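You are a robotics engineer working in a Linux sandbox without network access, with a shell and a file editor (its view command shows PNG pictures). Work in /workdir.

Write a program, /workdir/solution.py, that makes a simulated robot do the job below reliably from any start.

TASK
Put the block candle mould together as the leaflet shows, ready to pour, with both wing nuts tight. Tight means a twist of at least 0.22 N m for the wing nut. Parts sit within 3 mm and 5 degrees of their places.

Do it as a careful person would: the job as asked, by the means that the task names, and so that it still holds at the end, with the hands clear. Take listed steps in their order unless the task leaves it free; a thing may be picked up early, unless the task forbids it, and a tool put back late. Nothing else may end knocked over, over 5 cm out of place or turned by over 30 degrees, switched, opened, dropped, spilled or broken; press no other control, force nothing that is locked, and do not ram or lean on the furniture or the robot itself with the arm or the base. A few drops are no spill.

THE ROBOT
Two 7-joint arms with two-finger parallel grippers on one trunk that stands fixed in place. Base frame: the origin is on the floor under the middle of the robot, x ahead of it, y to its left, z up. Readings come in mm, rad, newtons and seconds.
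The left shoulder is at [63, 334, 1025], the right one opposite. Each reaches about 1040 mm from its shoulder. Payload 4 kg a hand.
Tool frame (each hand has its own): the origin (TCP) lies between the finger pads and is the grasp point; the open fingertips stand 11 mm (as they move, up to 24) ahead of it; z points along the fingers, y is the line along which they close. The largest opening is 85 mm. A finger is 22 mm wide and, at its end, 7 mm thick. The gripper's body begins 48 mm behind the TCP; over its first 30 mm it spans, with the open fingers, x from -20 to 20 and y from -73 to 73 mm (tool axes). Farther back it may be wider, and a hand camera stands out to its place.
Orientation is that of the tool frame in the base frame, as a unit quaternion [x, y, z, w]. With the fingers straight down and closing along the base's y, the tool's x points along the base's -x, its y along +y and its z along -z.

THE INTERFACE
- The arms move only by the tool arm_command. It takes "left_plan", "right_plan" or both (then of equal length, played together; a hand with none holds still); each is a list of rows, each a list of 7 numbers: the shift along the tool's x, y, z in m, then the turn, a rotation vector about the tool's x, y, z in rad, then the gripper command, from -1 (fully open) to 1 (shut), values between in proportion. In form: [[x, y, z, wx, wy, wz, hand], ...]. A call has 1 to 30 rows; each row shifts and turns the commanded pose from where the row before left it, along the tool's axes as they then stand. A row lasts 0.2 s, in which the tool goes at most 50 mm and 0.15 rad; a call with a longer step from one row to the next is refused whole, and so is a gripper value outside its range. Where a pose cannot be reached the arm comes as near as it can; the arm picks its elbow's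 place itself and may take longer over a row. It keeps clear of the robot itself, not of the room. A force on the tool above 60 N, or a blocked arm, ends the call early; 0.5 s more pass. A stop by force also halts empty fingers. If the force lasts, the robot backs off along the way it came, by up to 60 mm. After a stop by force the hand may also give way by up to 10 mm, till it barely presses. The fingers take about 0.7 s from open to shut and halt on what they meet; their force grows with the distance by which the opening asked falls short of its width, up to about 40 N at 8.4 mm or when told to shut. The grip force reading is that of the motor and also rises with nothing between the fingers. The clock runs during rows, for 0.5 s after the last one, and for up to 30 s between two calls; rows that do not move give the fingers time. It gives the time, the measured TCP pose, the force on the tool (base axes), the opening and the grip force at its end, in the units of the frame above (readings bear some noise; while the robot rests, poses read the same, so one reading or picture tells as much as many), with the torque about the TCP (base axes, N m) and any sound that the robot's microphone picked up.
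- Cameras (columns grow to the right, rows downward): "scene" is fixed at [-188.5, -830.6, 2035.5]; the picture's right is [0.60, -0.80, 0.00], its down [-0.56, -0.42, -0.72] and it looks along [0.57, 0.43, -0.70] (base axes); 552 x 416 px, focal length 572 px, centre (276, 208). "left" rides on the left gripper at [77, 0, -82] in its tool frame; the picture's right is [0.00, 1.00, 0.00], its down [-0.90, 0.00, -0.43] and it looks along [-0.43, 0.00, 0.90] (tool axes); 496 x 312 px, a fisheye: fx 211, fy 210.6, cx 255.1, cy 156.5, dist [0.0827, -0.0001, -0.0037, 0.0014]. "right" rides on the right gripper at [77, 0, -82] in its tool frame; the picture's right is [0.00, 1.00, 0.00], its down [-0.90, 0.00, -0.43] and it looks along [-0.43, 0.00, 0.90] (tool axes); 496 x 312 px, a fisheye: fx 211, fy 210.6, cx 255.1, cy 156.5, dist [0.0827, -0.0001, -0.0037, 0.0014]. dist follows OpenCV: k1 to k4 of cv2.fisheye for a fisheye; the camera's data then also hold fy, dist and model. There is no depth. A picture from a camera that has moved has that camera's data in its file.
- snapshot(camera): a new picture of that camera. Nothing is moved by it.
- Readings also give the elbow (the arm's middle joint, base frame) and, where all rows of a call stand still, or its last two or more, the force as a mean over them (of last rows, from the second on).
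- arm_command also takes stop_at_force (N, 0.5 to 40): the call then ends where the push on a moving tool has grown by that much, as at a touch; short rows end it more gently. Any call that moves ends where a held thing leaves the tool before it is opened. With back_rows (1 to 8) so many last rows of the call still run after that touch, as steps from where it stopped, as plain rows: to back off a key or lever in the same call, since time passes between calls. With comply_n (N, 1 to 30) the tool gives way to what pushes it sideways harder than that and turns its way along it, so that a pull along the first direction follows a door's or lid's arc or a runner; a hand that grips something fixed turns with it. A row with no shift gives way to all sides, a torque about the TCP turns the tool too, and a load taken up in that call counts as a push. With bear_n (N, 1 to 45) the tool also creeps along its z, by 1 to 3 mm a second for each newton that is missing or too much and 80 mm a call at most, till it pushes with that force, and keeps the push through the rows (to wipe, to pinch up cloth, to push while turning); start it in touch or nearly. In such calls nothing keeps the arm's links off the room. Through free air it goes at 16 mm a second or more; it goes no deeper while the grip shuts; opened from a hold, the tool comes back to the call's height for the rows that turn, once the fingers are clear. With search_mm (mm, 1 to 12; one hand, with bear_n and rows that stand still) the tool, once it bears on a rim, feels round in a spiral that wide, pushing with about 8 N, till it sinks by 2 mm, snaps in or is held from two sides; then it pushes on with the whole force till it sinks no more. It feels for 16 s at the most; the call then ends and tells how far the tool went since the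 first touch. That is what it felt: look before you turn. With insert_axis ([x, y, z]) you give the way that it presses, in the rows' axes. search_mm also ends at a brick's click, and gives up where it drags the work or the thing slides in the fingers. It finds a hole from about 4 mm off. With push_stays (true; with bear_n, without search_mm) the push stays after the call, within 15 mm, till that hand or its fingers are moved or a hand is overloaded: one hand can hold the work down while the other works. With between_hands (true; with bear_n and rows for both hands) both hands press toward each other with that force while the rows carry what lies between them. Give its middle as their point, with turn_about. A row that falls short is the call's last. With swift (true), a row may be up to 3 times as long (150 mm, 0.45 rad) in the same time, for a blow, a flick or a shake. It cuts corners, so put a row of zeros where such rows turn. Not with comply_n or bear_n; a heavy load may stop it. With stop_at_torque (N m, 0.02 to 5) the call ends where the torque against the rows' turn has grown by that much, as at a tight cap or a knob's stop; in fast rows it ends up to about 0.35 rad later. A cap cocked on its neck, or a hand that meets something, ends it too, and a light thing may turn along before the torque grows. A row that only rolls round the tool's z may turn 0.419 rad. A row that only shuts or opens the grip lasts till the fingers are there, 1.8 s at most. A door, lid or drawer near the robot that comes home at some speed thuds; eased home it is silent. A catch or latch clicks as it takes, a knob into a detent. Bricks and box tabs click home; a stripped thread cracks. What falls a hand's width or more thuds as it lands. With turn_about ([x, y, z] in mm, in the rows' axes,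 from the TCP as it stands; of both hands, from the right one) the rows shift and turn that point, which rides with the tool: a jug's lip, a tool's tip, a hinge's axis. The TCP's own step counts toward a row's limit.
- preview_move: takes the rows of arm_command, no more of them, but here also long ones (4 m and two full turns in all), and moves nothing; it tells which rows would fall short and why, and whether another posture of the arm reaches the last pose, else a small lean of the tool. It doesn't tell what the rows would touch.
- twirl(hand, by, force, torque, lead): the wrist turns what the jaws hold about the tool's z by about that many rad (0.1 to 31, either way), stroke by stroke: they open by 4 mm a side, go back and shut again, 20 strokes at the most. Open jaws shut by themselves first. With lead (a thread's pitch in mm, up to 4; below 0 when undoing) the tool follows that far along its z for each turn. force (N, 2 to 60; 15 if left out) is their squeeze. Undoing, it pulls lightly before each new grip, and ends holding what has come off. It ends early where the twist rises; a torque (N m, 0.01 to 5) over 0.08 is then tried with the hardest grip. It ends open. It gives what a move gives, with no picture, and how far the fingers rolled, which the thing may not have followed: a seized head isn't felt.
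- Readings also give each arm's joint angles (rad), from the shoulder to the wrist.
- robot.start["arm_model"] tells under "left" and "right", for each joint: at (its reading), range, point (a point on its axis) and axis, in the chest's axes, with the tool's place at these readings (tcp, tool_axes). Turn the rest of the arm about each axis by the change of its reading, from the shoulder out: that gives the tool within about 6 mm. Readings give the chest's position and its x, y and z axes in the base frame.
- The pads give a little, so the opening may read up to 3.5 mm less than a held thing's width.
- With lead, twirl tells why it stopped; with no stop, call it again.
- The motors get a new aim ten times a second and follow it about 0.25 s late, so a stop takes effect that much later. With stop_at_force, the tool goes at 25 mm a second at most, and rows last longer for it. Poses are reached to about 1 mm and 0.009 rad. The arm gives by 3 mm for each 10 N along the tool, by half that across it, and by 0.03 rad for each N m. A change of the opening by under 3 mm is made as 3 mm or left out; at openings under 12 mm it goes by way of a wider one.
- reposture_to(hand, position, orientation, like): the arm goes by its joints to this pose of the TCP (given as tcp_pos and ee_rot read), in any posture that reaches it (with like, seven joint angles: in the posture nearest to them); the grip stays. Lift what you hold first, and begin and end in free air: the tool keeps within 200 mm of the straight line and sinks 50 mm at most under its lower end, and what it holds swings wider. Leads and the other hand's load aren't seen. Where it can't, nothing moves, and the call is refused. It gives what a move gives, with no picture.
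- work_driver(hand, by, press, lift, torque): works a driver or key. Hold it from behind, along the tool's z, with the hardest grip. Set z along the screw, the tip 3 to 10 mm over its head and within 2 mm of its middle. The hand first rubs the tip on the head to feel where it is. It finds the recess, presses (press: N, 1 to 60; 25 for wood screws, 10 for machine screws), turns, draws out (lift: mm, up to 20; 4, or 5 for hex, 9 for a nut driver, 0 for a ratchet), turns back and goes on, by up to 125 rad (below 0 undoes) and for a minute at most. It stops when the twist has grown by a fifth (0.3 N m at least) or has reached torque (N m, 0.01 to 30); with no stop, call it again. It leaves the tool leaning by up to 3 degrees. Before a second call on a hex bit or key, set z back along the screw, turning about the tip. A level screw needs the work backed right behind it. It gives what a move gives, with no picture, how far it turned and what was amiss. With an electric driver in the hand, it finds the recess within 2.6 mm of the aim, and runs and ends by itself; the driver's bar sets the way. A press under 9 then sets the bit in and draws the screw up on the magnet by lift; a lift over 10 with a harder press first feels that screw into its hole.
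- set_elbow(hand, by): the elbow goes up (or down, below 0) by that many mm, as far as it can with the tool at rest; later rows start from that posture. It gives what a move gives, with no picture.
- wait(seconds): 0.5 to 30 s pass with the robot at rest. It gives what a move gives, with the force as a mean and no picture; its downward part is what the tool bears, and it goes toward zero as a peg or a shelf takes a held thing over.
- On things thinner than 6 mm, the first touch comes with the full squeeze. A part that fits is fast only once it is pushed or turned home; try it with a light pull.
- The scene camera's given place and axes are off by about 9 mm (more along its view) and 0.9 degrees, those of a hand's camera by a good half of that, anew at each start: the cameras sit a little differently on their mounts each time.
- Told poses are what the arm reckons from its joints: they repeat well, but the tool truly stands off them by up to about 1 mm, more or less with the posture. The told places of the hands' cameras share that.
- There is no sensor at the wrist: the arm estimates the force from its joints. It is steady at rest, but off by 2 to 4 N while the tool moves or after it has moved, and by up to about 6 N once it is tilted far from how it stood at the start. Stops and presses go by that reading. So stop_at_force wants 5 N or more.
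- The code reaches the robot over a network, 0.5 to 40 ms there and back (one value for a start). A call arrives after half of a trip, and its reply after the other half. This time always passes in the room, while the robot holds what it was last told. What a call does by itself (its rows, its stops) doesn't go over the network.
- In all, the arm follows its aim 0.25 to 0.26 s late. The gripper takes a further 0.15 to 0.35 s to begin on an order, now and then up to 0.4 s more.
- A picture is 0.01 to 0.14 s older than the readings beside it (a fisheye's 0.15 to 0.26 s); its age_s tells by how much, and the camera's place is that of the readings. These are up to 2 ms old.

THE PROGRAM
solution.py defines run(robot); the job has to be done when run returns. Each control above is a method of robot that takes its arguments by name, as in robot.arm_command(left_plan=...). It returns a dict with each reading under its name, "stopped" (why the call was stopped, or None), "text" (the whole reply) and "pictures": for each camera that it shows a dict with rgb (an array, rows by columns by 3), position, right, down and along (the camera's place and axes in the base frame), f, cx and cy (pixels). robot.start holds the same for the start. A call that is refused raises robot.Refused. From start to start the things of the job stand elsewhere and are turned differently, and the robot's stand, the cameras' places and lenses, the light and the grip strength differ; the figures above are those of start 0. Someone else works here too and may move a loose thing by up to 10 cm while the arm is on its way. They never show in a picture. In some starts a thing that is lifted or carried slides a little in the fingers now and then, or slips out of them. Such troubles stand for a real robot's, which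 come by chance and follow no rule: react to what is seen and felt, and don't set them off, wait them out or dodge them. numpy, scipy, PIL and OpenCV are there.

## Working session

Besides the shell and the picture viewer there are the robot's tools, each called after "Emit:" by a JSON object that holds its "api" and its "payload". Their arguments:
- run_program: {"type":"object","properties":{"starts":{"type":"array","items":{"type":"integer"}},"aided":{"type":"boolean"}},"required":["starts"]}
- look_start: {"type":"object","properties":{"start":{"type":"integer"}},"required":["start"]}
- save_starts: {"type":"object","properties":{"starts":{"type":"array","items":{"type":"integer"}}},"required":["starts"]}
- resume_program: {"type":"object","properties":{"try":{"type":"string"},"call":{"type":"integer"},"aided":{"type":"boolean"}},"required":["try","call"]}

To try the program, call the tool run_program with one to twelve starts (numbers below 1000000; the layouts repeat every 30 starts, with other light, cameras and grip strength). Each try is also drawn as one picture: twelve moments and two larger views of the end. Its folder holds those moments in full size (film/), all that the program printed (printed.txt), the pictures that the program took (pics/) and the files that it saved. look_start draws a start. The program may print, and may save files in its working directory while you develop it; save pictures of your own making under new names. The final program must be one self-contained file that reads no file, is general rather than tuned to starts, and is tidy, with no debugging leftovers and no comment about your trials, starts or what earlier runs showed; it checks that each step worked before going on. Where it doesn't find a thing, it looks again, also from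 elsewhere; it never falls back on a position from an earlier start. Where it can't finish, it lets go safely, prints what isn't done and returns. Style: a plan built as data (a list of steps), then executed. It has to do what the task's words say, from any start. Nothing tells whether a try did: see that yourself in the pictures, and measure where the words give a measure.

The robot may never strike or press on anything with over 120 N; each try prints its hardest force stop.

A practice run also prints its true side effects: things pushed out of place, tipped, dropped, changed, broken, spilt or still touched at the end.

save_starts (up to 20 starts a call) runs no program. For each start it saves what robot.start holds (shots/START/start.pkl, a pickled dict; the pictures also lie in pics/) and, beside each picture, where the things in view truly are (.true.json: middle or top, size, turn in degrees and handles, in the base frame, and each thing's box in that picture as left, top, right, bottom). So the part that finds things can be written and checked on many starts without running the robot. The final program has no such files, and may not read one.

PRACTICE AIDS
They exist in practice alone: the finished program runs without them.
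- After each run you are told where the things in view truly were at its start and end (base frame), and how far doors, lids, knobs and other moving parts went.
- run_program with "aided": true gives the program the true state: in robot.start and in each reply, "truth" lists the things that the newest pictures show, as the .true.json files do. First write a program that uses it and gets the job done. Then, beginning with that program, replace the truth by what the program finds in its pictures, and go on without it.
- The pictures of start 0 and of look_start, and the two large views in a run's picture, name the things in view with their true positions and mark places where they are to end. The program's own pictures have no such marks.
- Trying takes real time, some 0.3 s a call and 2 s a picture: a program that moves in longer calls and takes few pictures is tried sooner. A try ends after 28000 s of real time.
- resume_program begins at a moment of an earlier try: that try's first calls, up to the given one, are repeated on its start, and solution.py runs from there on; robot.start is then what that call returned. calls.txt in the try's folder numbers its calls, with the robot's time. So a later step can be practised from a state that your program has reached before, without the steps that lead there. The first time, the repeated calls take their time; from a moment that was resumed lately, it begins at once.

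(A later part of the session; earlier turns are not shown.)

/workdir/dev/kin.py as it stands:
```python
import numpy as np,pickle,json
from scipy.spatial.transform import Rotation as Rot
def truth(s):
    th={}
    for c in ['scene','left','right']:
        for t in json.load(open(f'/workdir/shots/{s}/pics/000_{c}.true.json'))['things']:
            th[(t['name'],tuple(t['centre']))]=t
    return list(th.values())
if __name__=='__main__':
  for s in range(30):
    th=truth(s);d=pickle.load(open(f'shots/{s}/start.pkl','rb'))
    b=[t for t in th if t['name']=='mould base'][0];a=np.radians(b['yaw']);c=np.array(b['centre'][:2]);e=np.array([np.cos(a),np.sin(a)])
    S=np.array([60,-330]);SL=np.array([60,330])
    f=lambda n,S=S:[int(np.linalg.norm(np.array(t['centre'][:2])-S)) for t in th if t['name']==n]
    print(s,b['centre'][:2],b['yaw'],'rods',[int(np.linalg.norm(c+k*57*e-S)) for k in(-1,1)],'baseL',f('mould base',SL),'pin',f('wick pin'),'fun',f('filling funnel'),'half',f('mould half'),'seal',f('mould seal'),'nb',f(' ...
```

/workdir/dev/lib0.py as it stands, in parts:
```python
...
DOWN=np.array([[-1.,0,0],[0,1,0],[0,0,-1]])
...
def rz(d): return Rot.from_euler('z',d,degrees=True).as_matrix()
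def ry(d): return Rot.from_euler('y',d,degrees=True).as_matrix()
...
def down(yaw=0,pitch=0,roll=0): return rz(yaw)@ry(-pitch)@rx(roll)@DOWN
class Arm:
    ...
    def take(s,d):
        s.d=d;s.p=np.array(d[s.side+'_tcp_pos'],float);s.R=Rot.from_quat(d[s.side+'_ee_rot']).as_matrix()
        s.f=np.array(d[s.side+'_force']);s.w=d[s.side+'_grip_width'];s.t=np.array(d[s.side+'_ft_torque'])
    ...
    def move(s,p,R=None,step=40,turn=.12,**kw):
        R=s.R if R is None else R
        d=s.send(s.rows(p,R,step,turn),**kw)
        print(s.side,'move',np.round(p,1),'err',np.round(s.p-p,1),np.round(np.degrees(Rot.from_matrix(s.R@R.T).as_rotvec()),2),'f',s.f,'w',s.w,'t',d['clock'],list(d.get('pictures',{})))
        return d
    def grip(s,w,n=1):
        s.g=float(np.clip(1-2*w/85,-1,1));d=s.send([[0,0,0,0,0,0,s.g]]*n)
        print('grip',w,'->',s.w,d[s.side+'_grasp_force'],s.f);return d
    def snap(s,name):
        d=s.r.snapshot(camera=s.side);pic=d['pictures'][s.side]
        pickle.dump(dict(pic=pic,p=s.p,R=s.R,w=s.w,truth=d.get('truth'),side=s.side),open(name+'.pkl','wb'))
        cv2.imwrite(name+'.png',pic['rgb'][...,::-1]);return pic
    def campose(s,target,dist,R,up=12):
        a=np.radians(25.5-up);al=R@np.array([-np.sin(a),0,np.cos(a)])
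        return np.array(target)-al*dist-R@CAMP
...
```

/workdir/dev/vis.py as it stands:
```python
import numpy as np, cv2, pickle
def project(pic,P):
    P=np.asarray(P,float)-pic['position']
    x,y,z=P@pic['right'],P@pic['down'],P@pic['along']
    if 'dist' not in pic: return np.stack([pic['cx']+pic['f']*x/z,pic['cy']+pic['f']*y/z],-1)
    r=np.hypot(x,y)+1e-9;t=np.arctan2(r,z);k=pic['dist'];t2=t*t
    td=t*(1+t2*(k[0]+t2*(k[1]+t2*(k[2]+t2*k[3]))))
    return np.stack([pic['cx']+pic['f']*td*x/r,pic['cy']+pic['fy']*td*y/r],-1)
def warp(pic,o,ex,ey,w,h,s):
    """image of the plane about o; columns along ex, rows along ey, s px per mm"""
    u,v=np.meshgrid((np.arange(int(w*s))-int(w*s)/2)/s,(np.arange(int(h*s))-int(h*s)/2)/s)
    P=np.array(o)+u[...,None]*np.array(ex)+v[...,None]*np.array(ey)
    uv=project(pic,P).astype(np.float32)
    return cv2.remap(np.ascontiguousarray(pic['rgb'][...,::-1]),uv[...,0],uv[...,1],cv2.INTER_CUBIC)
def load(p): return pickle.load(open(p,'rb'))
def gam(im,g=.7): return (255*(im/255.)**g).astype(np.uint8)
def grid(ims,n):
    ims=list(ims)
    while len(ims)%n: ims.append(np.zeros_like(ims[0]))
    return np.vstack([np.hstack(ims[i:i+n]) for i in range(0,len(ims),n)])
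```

View /workdir/view/a.png

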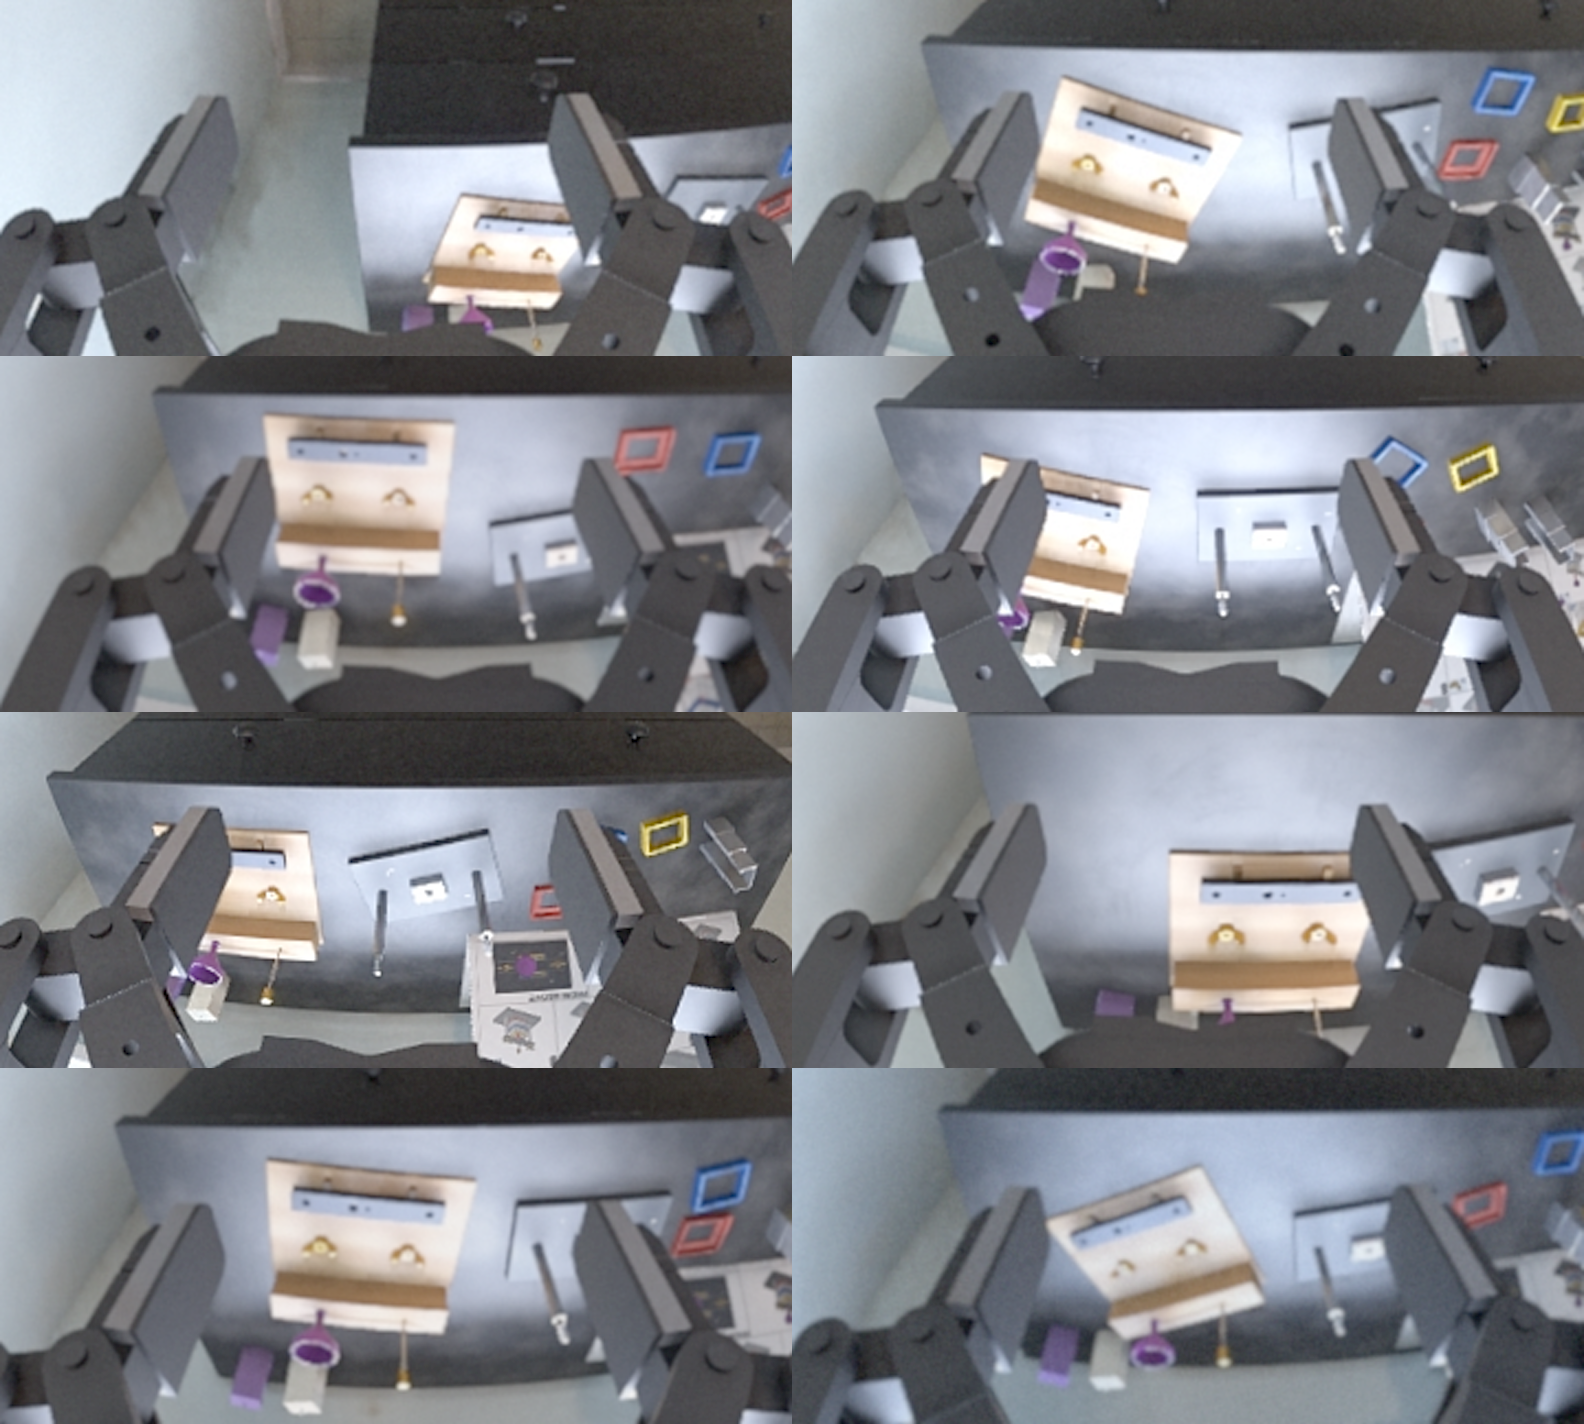

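```bash
cd /workdir; cat > dev/fit0.py <<'E'
"""offline measuring: parametric edge models fitted to many views"""
import numpy as np, cv2, pickle, glob
from scipy.spatial.transform import Rotation as Rot
from scipy.optimize import least_squares
from vis import *
np.set_printoptions(suppress=True,precision=2,linewidth=200)
def T(p=(0,0,0),rv=(0,0,0)):
    M=np.eye(4);M[:3,:3]=Rot.from_rotvec(rv).as_matrix();M[:3,3]=p;return M
def ap(M,P): return P@M[:3,:3].T+M[:3,3]
a=np.arcsin(.4305);NOM=np.eye(4);NOM[:3,:3]=np.array([[0,1,0],[-np.cos(a),0,-np.sin(a)],[-np.sin(a),0,np.cos(a)]]).T;NOM[:3,3]=[77,0,-82]
class V:
    def __init__(s,f,usetool=False):
        d=load(f);s.name=f.split('/')[-1][:-4];p=s.pic=d['pic'];s.side=d['side'];s.img=p['rgb'].astype(np.float32)
        C=np.eye(4);C[:3,:3]=Rot.from_matrix(np.array([p['right'],p['down'],p['along']]).T).as_matrix();C[:3,3]=p['position']
        s.tool=C@np.linalg.inv(NOM)
        if usetool: s.tool[:3,3]=d['p']
        s.C=s.tool@NOM;s.p=d['p']
    def proj(s,Pc,k=1):
        x,y,z=Pc.T;p=s.pic;r=np.hypot(x,y)+1e-9;t=np.arctan2(r,z);d=p['dist'];t2=t*t
        td=k*t*(1+t2*(d[0]+t2*(d[1]+t2*(d[2]+t2*d[3]))))
        return np.stack([p['cx']+p['f']*td*x/r,p['cy']+p['fy']*td*y/r],-1)
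def seg(p,q,n=8):
    p,q=np.array(p,float),np.array(q,float);t=(.1+.8*(np.arange(n)+.5)/n)[:,None]
    return p+(q-p)*t,np.tile((q-p)/np.linalg.norm(q-p),(n,1))
def rect(x0,x1,y0,y1,z,n=8):
    c=[(x0,y0,z),(x1,y0,z),(x1,y1,z),(x0,y1,z)];return [seg(c[i],c[(i+1)%4],n) for i in range(4)]
def srect(a,b,z,n=8): return rect(-a/2,a/2,-b/2,b/2,z,n)
def circ(x,y,z,r,n=16):
    t=np.arange(n)*2*np.pi/n;return [(np.stack([x+r*np.cos(t),y+r*np.sin(t),z+0*t],1),np.stack([-np.sin(t),np.cos(t),0*t],1))]
def sil(x,y,z0,z1,r,eye,n=8):
    d=eye[:2]-[x,y];L=np.linalg.norm(d);b=np.arctan2(d[1],d[0]);c=np.arccos(min(r/L,.99))
    return [seg((x+r*np.cos(b+k*c),y+r*np.sin(b+k*c),z0),(x+r*np.cos(b+k*c),y+r*np.sin(b+k*c),z1),n) for k in(-1,1)]
def box(x0,x1,y0,y1,z0,z1): return np.array([[x0,y0,z0],[x1,y1,z1]],float)
def frame(a,b,c,d,z0,z1): return [box(-a/2,a/2,d/2,b/2,z0,z1),box(-a/2,a/2,-b/2,-d/2,z0,z1),box(c/2,a/2,-b/2,b/2,z0,z1),box(-a/2,-c/2,-b/2,b/2,z0,z1)]
def hidden(P,eye,boxes,eps=.15):
    h=np.zeros(len(P),bool);D=eye-P;D=np.where(abs(D)<1e-9,1e-9,D)
    for b in boxes:
        t0=(b[0]+eps-P)/D;t1=(b[1]-eps-P)/D
        lo=np.minimum(t0,t1).max(1);hi=np.maximum(t0,t1).min(1);h|=(hi>np.maximum(lo,0))&(lo<1)
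    return h
FING=[box(-13,13,40,56,-30,14),box(-13,13,-56,-40,-30,14),box(-22,22,-75,75,-100,-44),box(-22,22,22,75,-60,-18),box(-22,22,-75,-22,-60,-18)]
def match(v,uv,n,R):
    s=np.arange(-R-1,R+1.01,.25);t=np.stack([-n[:,1],n[:,0]],1)
    pr=0
    for k in(-1,0,1):
        q=((uv+k*t)[:,None]+s[None,:,None]*n[:,None]).astype(np.float32)
        pr=pr+cv2.remap(v.img,q[...,0],q[...,1],cv2.INTER_CUBIC)/3
    g=np.linalg.norm(pr[:,4:]-pr[:,:-4],axis=2);s=s[2:-2]
    pk=(g[:,1:-1]>=g[:,:-2])&(g[:,1:-1]>=g[:,2:])
    sc=np.sqrt(g[:,1:-1])*pk*np.exp(-.5*(s[1:-1]/(R*.7))**2)
    i=sc.argmax(1)+1;r=np.arange(len(i));a,b,c=g[r,i-1],g[r,i],g[r,i+1]
    return s[i]+.25*.5*(a-c)/np.minimum(a-2*b+c,-1e-6),b*(sc.max(1)>0)
class Prob:
    def __init__(s,views,models,par,sig):
        s.views,s.models,s.par,s.sig=views,models,dict(par),sig;s.prior=dict(par)
    def cam(s,v,q):
        m=[q[f'{v.side}{i}'] for i in range(6)];C=v.C@T(m[:3],np.radians(m[3:]))
        if v.name+'_0' in q: C=T([q[f'{v.name}_{i}'] for i in range(3)])@C
        return C
    def pose(s,name,q): return T([q[name+'.x'],q[name+'.y'],q[name+'.z']],[0,0,np.radians(q[name+'.a'])])
    def pts(s,v,name,q):
        M=np.linalg.inv(s.cam(v,q))@s.pose(name,q);eye=np.linalg.inv(M)[:3,3]
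        E,B=s.models[name](q,eye);P=np.vstack([e[0] for e in E]);D=np.vstack([e[1] for e in E]);return M,eye,P,D,B
    def visible(s,v,name,q):
        M,eye,P,D,B=s.pts(v,name,q);Pc=ap(M,P);uv=v.proj(Pc,q['k']);t=v.proj(ap(M,P+.1*D),q['k'])-uv
        ln=np.linalg.norm(t,axis=1);t/=ln[:,None]+1e-12
        ok=~hidden(P,eye,B)&(uv>6).all(1)&(uv<[490,306]).all(1)&(Pc[:,2]>.55*np.linalg.norm(Pc,axis=1))&(np.linalg.norm(Pc,axis=1)<260)&(ln>.03)
        Mt=np.linalg.inv(v.tool)@s.pose(name,q);ok&=~hidden(ap(Mt,P),ap(Mt,eye),FING)
        return uv,np.stack([-t[:,1],t[:,0]],1),ok
    def step(s,R,free):
        obs=[]
        for v in s.views:
            for name in s.models:
                uv,n,ok=s.visible(v,name,s.par)
                if ok.sum()<8: continue
                d,g=match(v,uv[ok],n[ok],R);k=g>6;idx=np.where(ok)[0][k]
                obs.append((v,name,idx,uv[idx]+d[k,None]*n[idx],n[idx],np.minimum(g[k]/25,1)))
        def res(q,sub):
            return [((v.proj(ap(*(lambda r:(r[0],r[2][idx]))(s.pts(v,name,q))),q['k'])-uv)*n).sum(1) for v,name,idx,uv,n,w in sub]
        for it in range(2):
            r0=res(s.par,obs);off=np.cumsum([0]+[len(r) for r in r0]);r=np.concatenate(r0);J=np.zeros((len(r),len(free)))
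            for j,k in enumerate(free):
                q=dict(s.par);q[k]+=1e-4
                for i,o in enumerate(obs):
                    if '_' in k and k.split('_')[0]!=o[0].name: continue
                    if '.' in k and not o[1].startswith(k.split('.')[0]): continue
                    J[off[i]:off[i+1],j]=(res(q,[o])[0]-r0[i])/1e-4
            x=np.zeros(len(free));w0=np.concatenate([o[5] for o in obs]);pw=np.array([1/s.sig[k]**2 for k in free]);pd=np.array([s.par[k]-s.prior[k] for k in free])
            for _ in range(8):
                e=r+J@x;w=w0/(1+(e/(R*.2))**2)/1.**2
                x=-np.linalg.solve(J.T@(w[:,None]*J)+np.diag(pw),J.T@(w*r)+pw*pd)
            for j,k in enumerate(free): s.par[k]+=x[j]
        print('R',R,'n',len(r),'med',np.median(abs(r+J@x)).round(3))
    def draw(s,v,f=4,crop=None):
        im=gam(cv2.resize(v.pic['rgb'][...,::-1],None,fx=f,fy=f,interpolation=cv2.INTER_CUBIC),.75)
        for name in s.models:
            uv,n,ok=s.visible(v,name,s.par)
            for p in uv[ok]: cv2.circle(im,tuple(np.int32(np.round(((p+.5)*f-.5)*16))),20,(0,255,0),-1,cv2.LINE_AA,4)
        if crop: im=im[crop[1]*f:crop[3]*f,crop[0]*f:crop[2]*f]
        return im
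E
cat > dev/m1.py <<'E'
import sys;sys.path.insert(0,'dev')
from fit0 import *
def band(n):
    def f(q,eye):
        a,b,c,d=[q[f'{n}.{k}'] for k in 'ABCD']
        return srect(a,b,14)+srect(c,d,14)+srect(a,b,0)+srect(c,d,0),frame(a,b,c,d,0,14)
    return f
def seal(q,eye):
    a,b,c,d,e,f,h=[q[f'seal.{k}'] for k in 'ABCDEFH']
    return srect(a,b,12)+srect(e,f,h)+srect(a,b,0)+srect(e,f,0)+srect(c,d,h),frame(a,b,c,d,0,12)+frame(a,b,e,f,0,h)
def base(q,eye):
    h,a,b,t,L,r,S,s,c=[q[f'base.{k}'] for k in 'HABTLRSsc']
    E=srect(170,110,h,12)+srect(a-2*c,b-2*c,t)+srect(a,b,t-q['base.cz'])+srect(a,b,h)+srect(q['base.o'],q['base.o'],t,3)
    E+=[seg((i*a/2,j*b/2,h),(i*a/2,j*b/2,t-2),3) for i in(-1,1) for j in(-1,1)]
    B=[box(-85,85,-55,55,0,h),box(-a/2,a/2,-b/2,b/2,0,t-q['base.cz']),box(-a/2+c,a/2-c,-b/2+c,b/2-c,0,t)]
    for k in(-1,1):
        E+=sil(k*L,0,h,S,r,eye,12)+circ(k*L,0,S,r)+sil(k*L,0,S,133,s,eye,4)
        B+=[box(k*L-r*.7,k*L+r*.7,-r*.7,r*.7,0,S),box(k*L-2.1,k*L+2.1,-2.1,2.1,0,133)]
    return E,B
def bridge(q,eye):
    L,r,f,rf,rp=[q[f'bridge.{k}'] for k in ['L','r','f','rf','rp']]
    return srect(144,24,10,12)+circ(L,0,10,r)+circ(-L,0,10,r)+circ(f,0,10,rf)+circ(0,0,10,rp,8),[box(-72,72,-12,12,0,10)]
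par={'k':1};sig={'k':.01}
for s in['left','right']:
    for i in range(6): par[f'{s}{i}']=0;sig[f'{s}{i}']=4 if i<3 else .5
for n,p in {'base':(617,-214,900,-74),'seal':(665,-46,900,-88),'wide':(571,-14.4,900,-107.4),'narrow':(558,77,900,-73),'bridge':(577,-455,916,-91)}.items():
    for k,v,sg in zip('xyza',p,(1,1,.5,.5)): par[f'{n}.{k}']=v;sig[f'{n}.{k}']=sg
dims={'wide':dict(A=62,B=52,C=52,D=42),'narrow':dict(A=56,B=46,C=46,D=36),'seal':dict(A=64,B=54,C=58,D=48,E=40.5,F=30.5,H=3),
'base':dict(H=12,A=39.5,B=29.5,T=26,L=58,R=6,S=112,s=3,c=1.5,cz=2,o=10),'bridge':dict(L=58,r=3.6,f=13.5,rf=4.5,rp=2)}
for n,d in dims.items():
    for k,v in d.items(): par[f'{n}.{k}']=v;sig[f'{n}.{k}']=3
models={'wide':band('wide'),'narrow':band('narrow'),'seal':seal,'base':base,'bridge':bridge}
if __name__=='__main__':
  for usetool in(False,True):
    views=[V(f,usetool) for f in sorted(glob.glob('runs/005_start4/*.pkl'))];views=[v for v in views if v.side=='right']
    P=Prob(views,models,par,sig);P.par['right0']=-4.5;P.par['right1']=2
    cam=[f'right{i}' for i in range(6)];poses=[f'{n}.{k}' for n in models for k in 'xyza'];dd=[f'{n}.{k}' for n in dims for k in dims[n]]
    for R in(8,6,4): P.step(R,cam)
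    for R in(3,3): P.step(R,cam+poses)
    for R in(3,2,2): P.step(R,cam+poses+dd+['k'])
    vv=[f'{v.name}_{i}' for v in views for i in range(3)]
    for k in vv: P.par[k]=P.prior[k]=0;P.sig[k]=.5
    for R in(2,1.5,1.5): P.step(R,cam+poses+dd+['k']+vv)
    print({k:round(float(v),3) for k,v in P.par.items() if '_' not in k and 'left' not in k})
    print(np.array([P.par[k] for k in vv]).reshape(-1,3).T)
    pickle.dump(P.par,open(f'dev/par{int(usetool)}.pkl','wb'))
  cv2.imwrite('view/a.png',grid([P.draw(v,3,(120,10,390,250)) for v in views if v.name in('base0','rod0','rod1','seal1')],2))
E
time python3 dev/m1.py
```

```text
R 8 n 2372 med 2.4
R 6 n 2229 med 1.826
R 4 n 2077 med 1.376
R 3 n 1996 med 0.958
R 3 n 2026 med 0.918
R 3 n 2113 med 0.752
R 2 n 2060 med 0.555
R 2 n 2128 med 0.539
R 2 n 2158 med 0.411
R 1.5 n 2133 med 0.346
R 1.5 n 2128 med 0.351
{'k': 0.992, 'right0': -1.493, 'right1': 3.215, 'right2': 3.774, 'right3': 0.547, 'right4': 1.084, 'right5': -0.104, 'base.x': 618.576, 'base.y': -214.503, 'base.z': 900.11, 'base.a': -74.312, 'seal.x': 665.427, 'seal.y': -47.503, 'seal.z': 900.281, 'seal.a': -87.708, 'wide.x': 570.1, 'wide.y': -15.474, 'wide.z': 899.574, 'wide.a': -107.4, 'narrow.x': 558.17, 'narrow.y': 76.431, 'narrow.z': 899.808, 'narrow.a': -72.627, 'bridge.x': 577.129, 'bridge.y': -453.574, 'bridge.z': 916.125, 'bridge.a': -90.827, 'wide.A': 61.754, 'wide.B': 51.78, 'wide.C': 53.799, 'wide.D': 44.102, 'narrow.A': 58.595, 'narrow.B': 44.507, 'narrow.C': 48.686, 'narrow.D': 36.337, 'seal.A': 64.986, 'seal.B': 53.503, 'seal.C': 54.118, 'seal.D': 48.506, 'seal.E': 44.691, 'seal.F': 30.678, 'seal.H': 3.732, 'base.H': 14.541, 'base.A': 37.346, 'base.B': 26.358, 'base.T': 27.332, 'base.L': 58.609, 'base.R': 5.055, 'base.S': 112.1, 'base.s': 1.909, 'base.c':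 0.019, 'base.cz': 0.032, 'base.o': 9.116, 'bridge.L': 58.084, 'bridge.r': 2.933, 'bridge.f': 14.965, 'bridge.rf': 5.848, 'bridge.rp': 4.706}
[[-0.54  0.18  0.38 -0.14 -0.4  -0.   -0.35  0.28 -0.13  0.    0.09  0.26  0.08 -0.11  0.08  0.04 -0.41  0.17 -0.05  0.21]
 [ 0.22  0.02 -0.55 -0.34  0.11 -0.13  0.46  0.2  -0.18  0.   -0.51 -0.02 -0.2   0.    0.35  0.19  0.33  0.49  0.19 -0.06]
 [ 0.01  0.18 -0.09 -0.03 -0.05 -0.1   0.53 -0.31  0.08  0.   -0.14 -0.15 -0.01  0.06 -0.16  0.04 -0.06  0.23  0.43 -0.35]]
R 8 n 2336 med 2.452
R 6 n 2175 med 1.811
R 4 n 1989 med 1.307
R 3 n 1824 med 0.917
R 3 n 1872 med 0.95
R 3 n 1917 med 0.728
R 2 n 1874 med 0.528
R 2 n 1899 med 0.536
R 2 n 1939 med 0.427
R 1.5 n 1876 med 0.372
R 1.5 n 1864 med 0.366
{'k': 0.989, 'right0': -1.748, 'right1': 3.475, 'right2': 2.288, 'right3': 0.471, 'right4': 0.645, 'right5': -0.13, 'base.x': 617.82, 'base.y': -214.751, 'base.z': 900.096, 'base.a': -73.787, 'seal.x': 666.038, 'seal.y': -47.305, 'seal.z': 900.165, 'seal.a': -87.748, 'wide.x': 569.201, 'wide.y': -14.184, 'wide.z': 900.135, 'wide.a': -107.422, 'narrow.x': 558.327, 'narrow.y': 77.344, 'narrow.z': 900.005, 'narrow.a': -72.688, 'bridge.x': 577.117, 'bridge.y': -454.829, 'bridge.z': 915.622, 'bridge.a': -90.718, 'wide.A': 61.677, 'wide.B': 52.034, 'wide.C': 53.407, 'wide.D': 44.689, 'narrow.A': 55.28, 'narrow.B': 45.337, 'narrow.C': 44.939, 'narrow.D': 36.97, 'seal.A': 63.811, 'seal.B': 52.668, 'seal.C': 58.099, 'seal.D': 50.201, 'seal.E': 43.855, 'seal.F': 30.92, 'seal.H': 1.559, 'base.H': 13.419, 'base.A': 39.012, 'base.B': 27.177, 'base.T': 28.147, 'base.L': 58.609, 'base.R': 4.26, 'base.S': 111.881, 'base.s': 3.0, 'base.c': 0.027, 'base.cz': 0.049, 'base.o': 8.598, 'bridge.L': 59.036, 'bridge.r': 3.62, 'bridge.f': 14.923, 'bridge.rf': 3.645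, 'bridge.rp': 4.047}
[[-0.14  0.04 -0.16  0.04 -0.18  0.07 -0.37  0.25  0.06  0.   -0.11 -0.07 -0.22 -0.03  0.18  0.6   0.12  0.41 -0.56 -0.04]
 [ 0.   -0.02  0.01 -0.44  0.44 -0.07  0.05 -0.21  0.06  0.   -0.06 -0.05  0.05  0.03  0.38  0.11  0.12  0.04  0.27 -0.37]
 [ 0.    0.24  0.03 -0.12 -0.03 -0.02  0.03  0.27 -0.02  0.    0.03  0.02  0.04  0.01 -0.06 -0.06  0.06 -0.    0.11 -0.54]]
real	0m12.701s
user	0m16.030s
sys	0m0.208s
```

View /workdir/view/a.png

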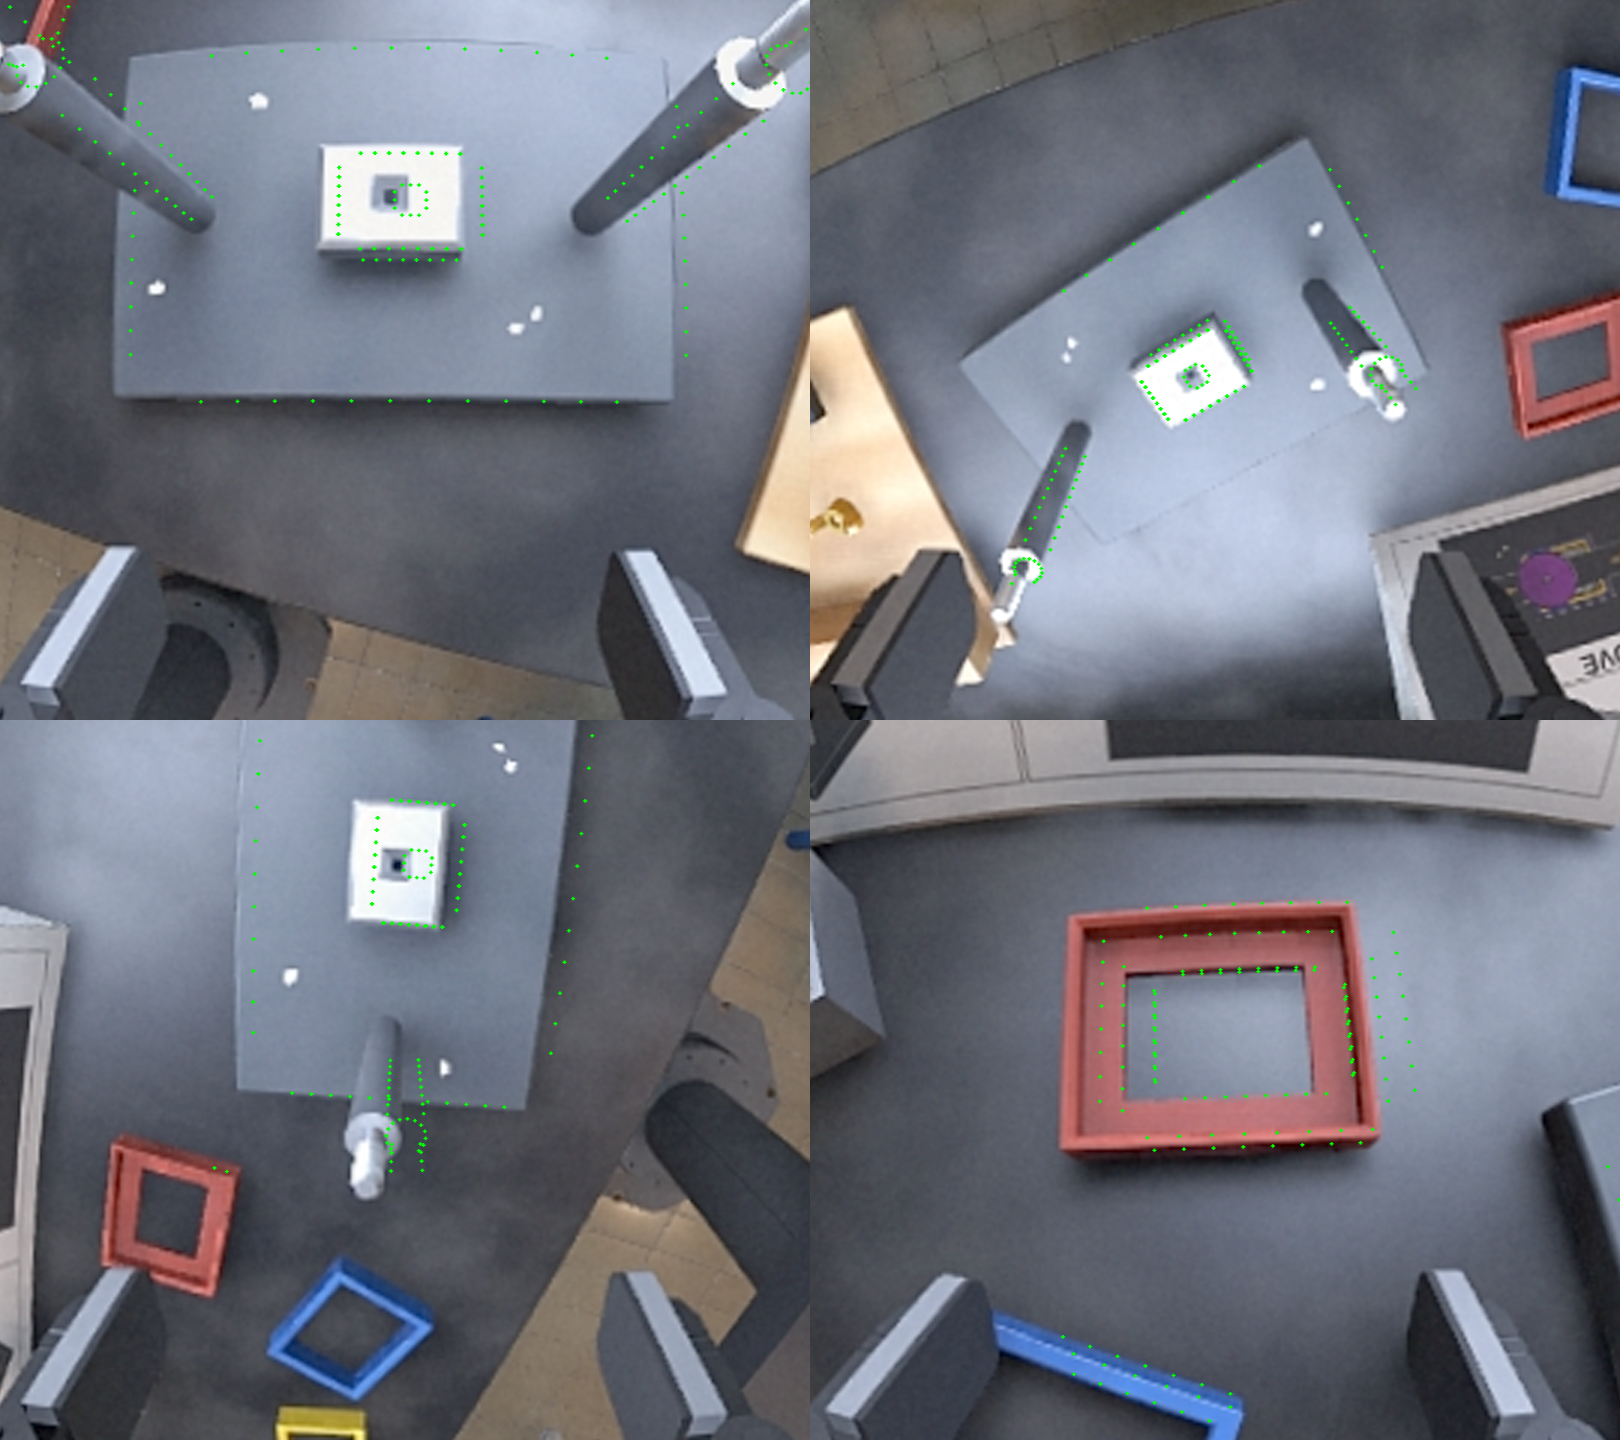

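```bash
cd /workdir; sed -i "s/P.par\['right0'\]=-4.5/P.par['right0']=4.5/" dev/m1.py; python3 dev/m1.py
```

```text
R 8 n 2926 med 1.296
R 6 n 2868 med 1.187
R 4 n 2818 med 1.044
R 3 n 2730 med 0.689
R 3 n 2891 med 0.682
R 3 n 2899 med 0.535
R 2 n 2853 med 0.454
R 2 n 2880 med 0.44
R 2 n 2873 med 0.294
R 1.5 n 2834 med 0.255
R 1.5 n 2845 med 0.249
{'k': 0.996, 'right0': 5.636, 'right1': 0.876, 'right2': 1.087, 'right3': -0.213, 'right4': -0.188, 'right5': -0.153, 'base.x': 618.289, 'base.y': -214.123, 'base.z': 900.076, 'base.a': -74.216, 'seal.x': 666.512, 'seal.y': -45.658, 'seal.z': 900.02, 'seal.a': -87.606, 'wide.x': 572.046, 'wide.y': -14.89, 'wide.z': 900.134, 'wide.a': -107.426, 'narrow.x': 558.222, 'narrow.y': 77.423, 'narrow.z': 900.076, 'narrow.a': -72.732, 'bridge.x': 578.268, 'bridge.y': -455.139, 'bridge.z': 915.519, 'bridge.a': -90.838, 'wide.A': 61.384, 'wide.B': 51.944, 'wide.C': 53.148, 'wide.D': 44.275, 'narrow.A': 56.619, 'narrow.B': 45.666, 'narrow.C': 46.927, 'narrow.D': 37.087, 'seal.A': 64.099, 'seal.B': 54.091, 'seal.C': 58.937, 'seal.D': 49.0, 'seal.E': 41.767, 'seal.F': 30.989, 'seal.H': 3.259, 'base.H': 13.892, 'base.A': 36.129, 'base.B': 29.039, 'base.T': 29.657, 'base.L': 58.528, 'base.R': 6.007, 'base.S': 109.181, 'base.s': 2.987, 'base.c': -0.027, 'base.cz': 0.09, 'base.o': 9.719, 'bridge.L': 57.969, 'bridge.r': 3.533, 'bridge.f': 13.251, 'bridge.rf': 4.462, 'bridge.rp': 1.812}
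[[-0.47 -0.02  0.5   0.1  -0.24 -0.15 -0.48 -0.09  0.42  0.    0.23 -0.03 -0.26  0.18 -0.19 -0.61 -0.22  0.48 -0.38 -0.12]
 [ 0.63 -0.25  0.28 -0.3  -0.92 -0.44  0.03  0.56 -0.26  0.    0.06 -0.6  -0.1   0.38  0.8  -0.11 -0.18 -0.23  0.46  0.2 ]
 [-0.44  0.92 -0.21  0.32  0.08 -0.4   1.23  0.24 -0.27  0.   -0.1  -0.17 -0.01 -0.13 -0.09 -0.   -0.42  0.17 -0.1  -0.45]]
R 8 n 2926 med 1.286
R 6 n 2883 med 1.15
R 4 n 2838 med 1.043
R 3 n 2748 med 0.656
R 3 n 2875 med 0.629
R 3 n 2895 med 0.521
R 2 n 2853 med 0.43
R 2 n 2856 med 0.418
R 2 n 2857 med 0.277
R 1.5 n 2832 med 0.254
R 1.5 n 2845 med 0.242
{'k': 0.995, 'right0': 5.627, 'right1': 0.783, 'right2': 1.497, 'right3': -0.223, 'right4': -0.173, 'right5': -0.167, 'base.x': 618.207, 'base.y': -213.625, 'base.z': 900.064, 'base.a': -74.176, 'seal.x': 666.366, 'seal.y': -45.077, 'seal.z': 899.905, 'seal.a': -87.584, 'wide.x': 571.987, 'wide.y': -14.327, 'wide.z': 900.059, 'wide.a': -107.434, 'narrow.x': 558.072, 'narrow.y': 77.514, 'narrow.z': 900.152, 'narrow.a': -72.699, 'bridge.x': 578.227, 'bridge.y': -454.759, 'bridge.z': 915.53, 'bridge.a': -90.792, 'wide.A': 61.361, 'wide.B': 51.949, 'wide.C': 52.927, 'wide.D': 44.225, 'narrow.A': 56.97, 'narrow.B': 45.515, 'narrow.C': 46.791, 'narrow.D': 36.96, 'seal.A': 64.033, 'seal.B': 54.063, 'seal.C': 58.9, 'seal.D': 48.97, 'seal.E': 41.757, 'seal.F': 30.99, 'seal.H': 3.2, 'base.H': 13.764, 'base.A': 36.159, 'base.B': 29.054, 'base.T': 29.519, 'base.L': 58.549, 'base.R': 6.0, 'base.S': 109.003, 'base.s': 2.993, 'base.c': -0.034, 'base.cz': 0.087, 'base.o': 9.698, 'bridge.L': 57.986, 'bridge.r': 3.625, 'bridge.f': 13.281, 'bridge.rf': 4.466, 'bridge.rp': 1.839}
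[[-0.44  0.06  0.47  0.05 -0.25 -0.14 -0.35 -0.25  0.54  0.    0.16 -0.08 -0.34  0.16 -0.24 -0.41 -0.22  0.52 -0.36 -0.09]
 [ 0.55 -0.25  0.2  -0.36 -0.91 -0.41 -0.1   0.7  -0.02  0.    0.09 -0.66 -0.14  0.38  0.36  0.17 -0.14 -0.28  0.33 -0.05]
 [-0.41  1.04 -0.26  0.36  0.09 -0.28  1.02  0.13 -0.33  0.   -0.09 -0.22 -0.01 -0.13 -0.04  0.08 -0.34  0.18 -0.05 -0.47]]
```

View /workdir/view/a.png

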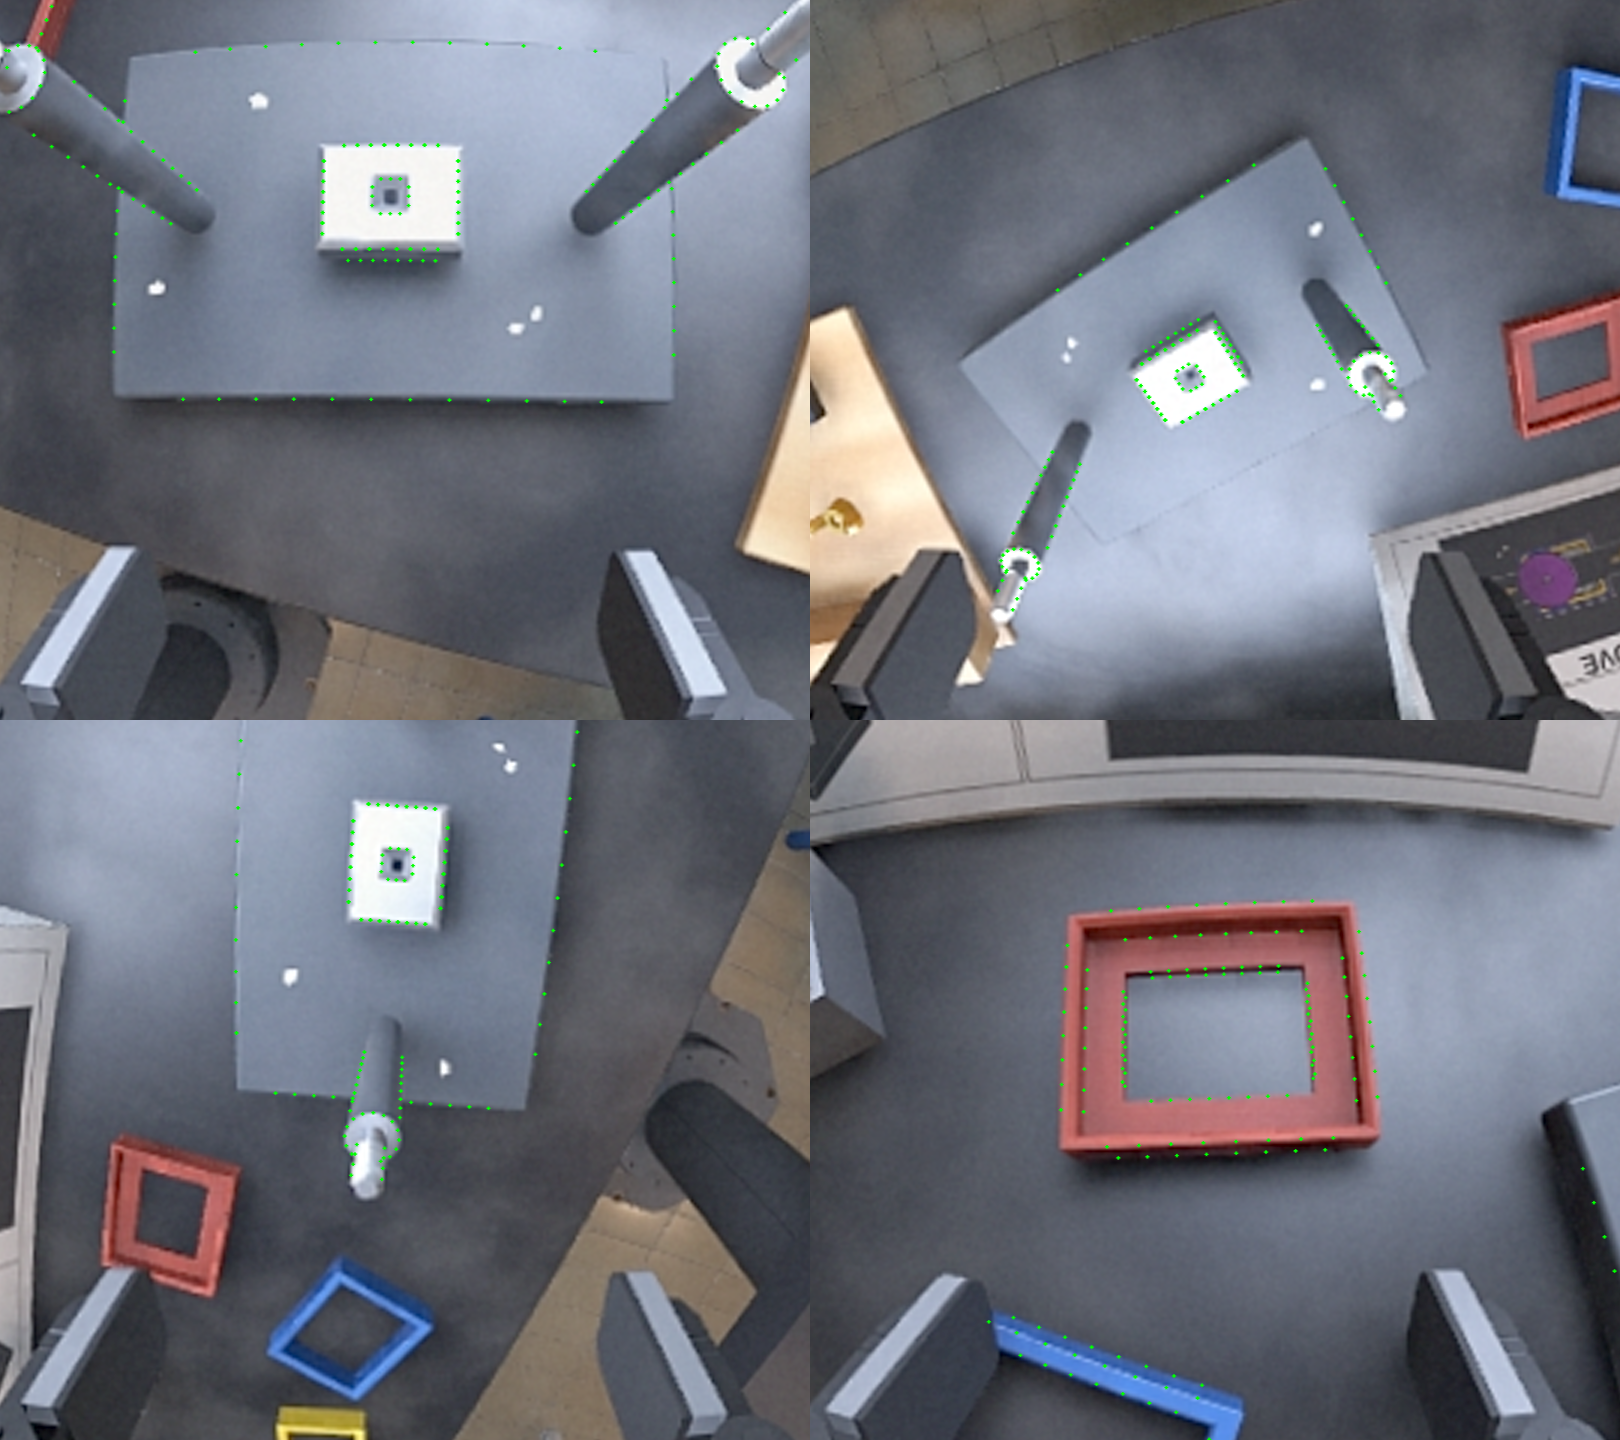

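```bash
cd /workdir
cat > dev/e3.py <<'E'
def run(robot):
    L=Arm(robot,'left');A=Arm(robot,'right')
    L.move([400,400,1200],down())
    def rep(a,p,R,like):
        d=robot.reposture_to(hand=a.side,position=[float(v) for v in p],orientation=Rot.from_matrix(R).as_quat().tolist(),like=like);a.take(d);print(d[a.side+'_joint angles'],a.p,d['clock'])
    rep(A,[450,-330,1150],down(180),[0,.5,0,1,0,1.6,0])
    def views(a,name,c,lst,safe=1120):
        for k,(yaw,pitch,dist,up) in enumerate(lst):
            R=rz(yaw)@ry(pitch)@DOWN
            p=a.campose(c,dist,R,up)
            a.move([a.p[0],a.p[1],max(a.p[2],safe)])
            a.move([p[0],p[1],max(p[2],safe)],R)
            a.move(p,R)
            robot.wait(seconds=1)
            a.snap(f'{name}{k}')
        a.move([a.p[0],a.p[1],max(a.p[2],safe)])
    b=np.array([617,-214,925])
    views(A,'base',b,[(186,45,125,20),(206,60,130,15),(186,25,150,20),(120,0,230,0),(270,0,230,0)],1080)
    views(A,'rod',b+[-16,55,95],[(186,70,115,15),(170,50,115,15),(140,0,130,0)],1080)
    views(A,'nut',[643,-411,918],[(190,20,112,20),(190,55,120,15),(140,10,120,15),(220,40,120,15),(100,-8,135,0)],1070)
    views(A,'pin',[717,-407,1000],[(180,75,125,10),(150,60,125,10),(205,60,125,10)],1080)
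    views(A,'funnel',[717,-497,975],[(180,85,135,10),(160,70,135,10),(190,40,135,10)],1080)
    views(A,'wide',[571,-14,907],[(180,20,120,15),(190,50,120,15)],1080)
    views(A,'narrow',[558,77,907],[(185,25,120,15),(215,45,130,15)],1080)
    views(A,'half',[683,57,965],[(200,45,135,15),(200,80,135,10),(250,65,140,10),(215,30,140,15)],1080)
    views(A,'halfb',[569,157,965],[(200,25,130,15),(200,85,135,10),(270,65,140,10),(235,50,140,15)],1080)
    A.move([480,-70,1100],down(180))
    rep(L,[450,300,1150],down(180),[0,.5,0,1,0,1.6,0])
    R=rz(90)@ry(90)@DOWN
    for k,(yaw,w) in enumerate([(180,85),(270,85),(270,40),(270,0),(90,0)]):
        A.move([480,-70,1100],down(yaw));A.grip(w)
        if k==0: L.move(L.campose([480,-70,1170],230,R,25),R)
        robot.wait(seconds=1);L.snap(f'hand{k}')
        pickle.dump((A.p,A.R,A.w),open(f'other{k}.pk','wb'));A.snap(f'own{k}')
E
cat dev/lib0.py dev/e3.py > solution.py
```

```text
(no output)
```

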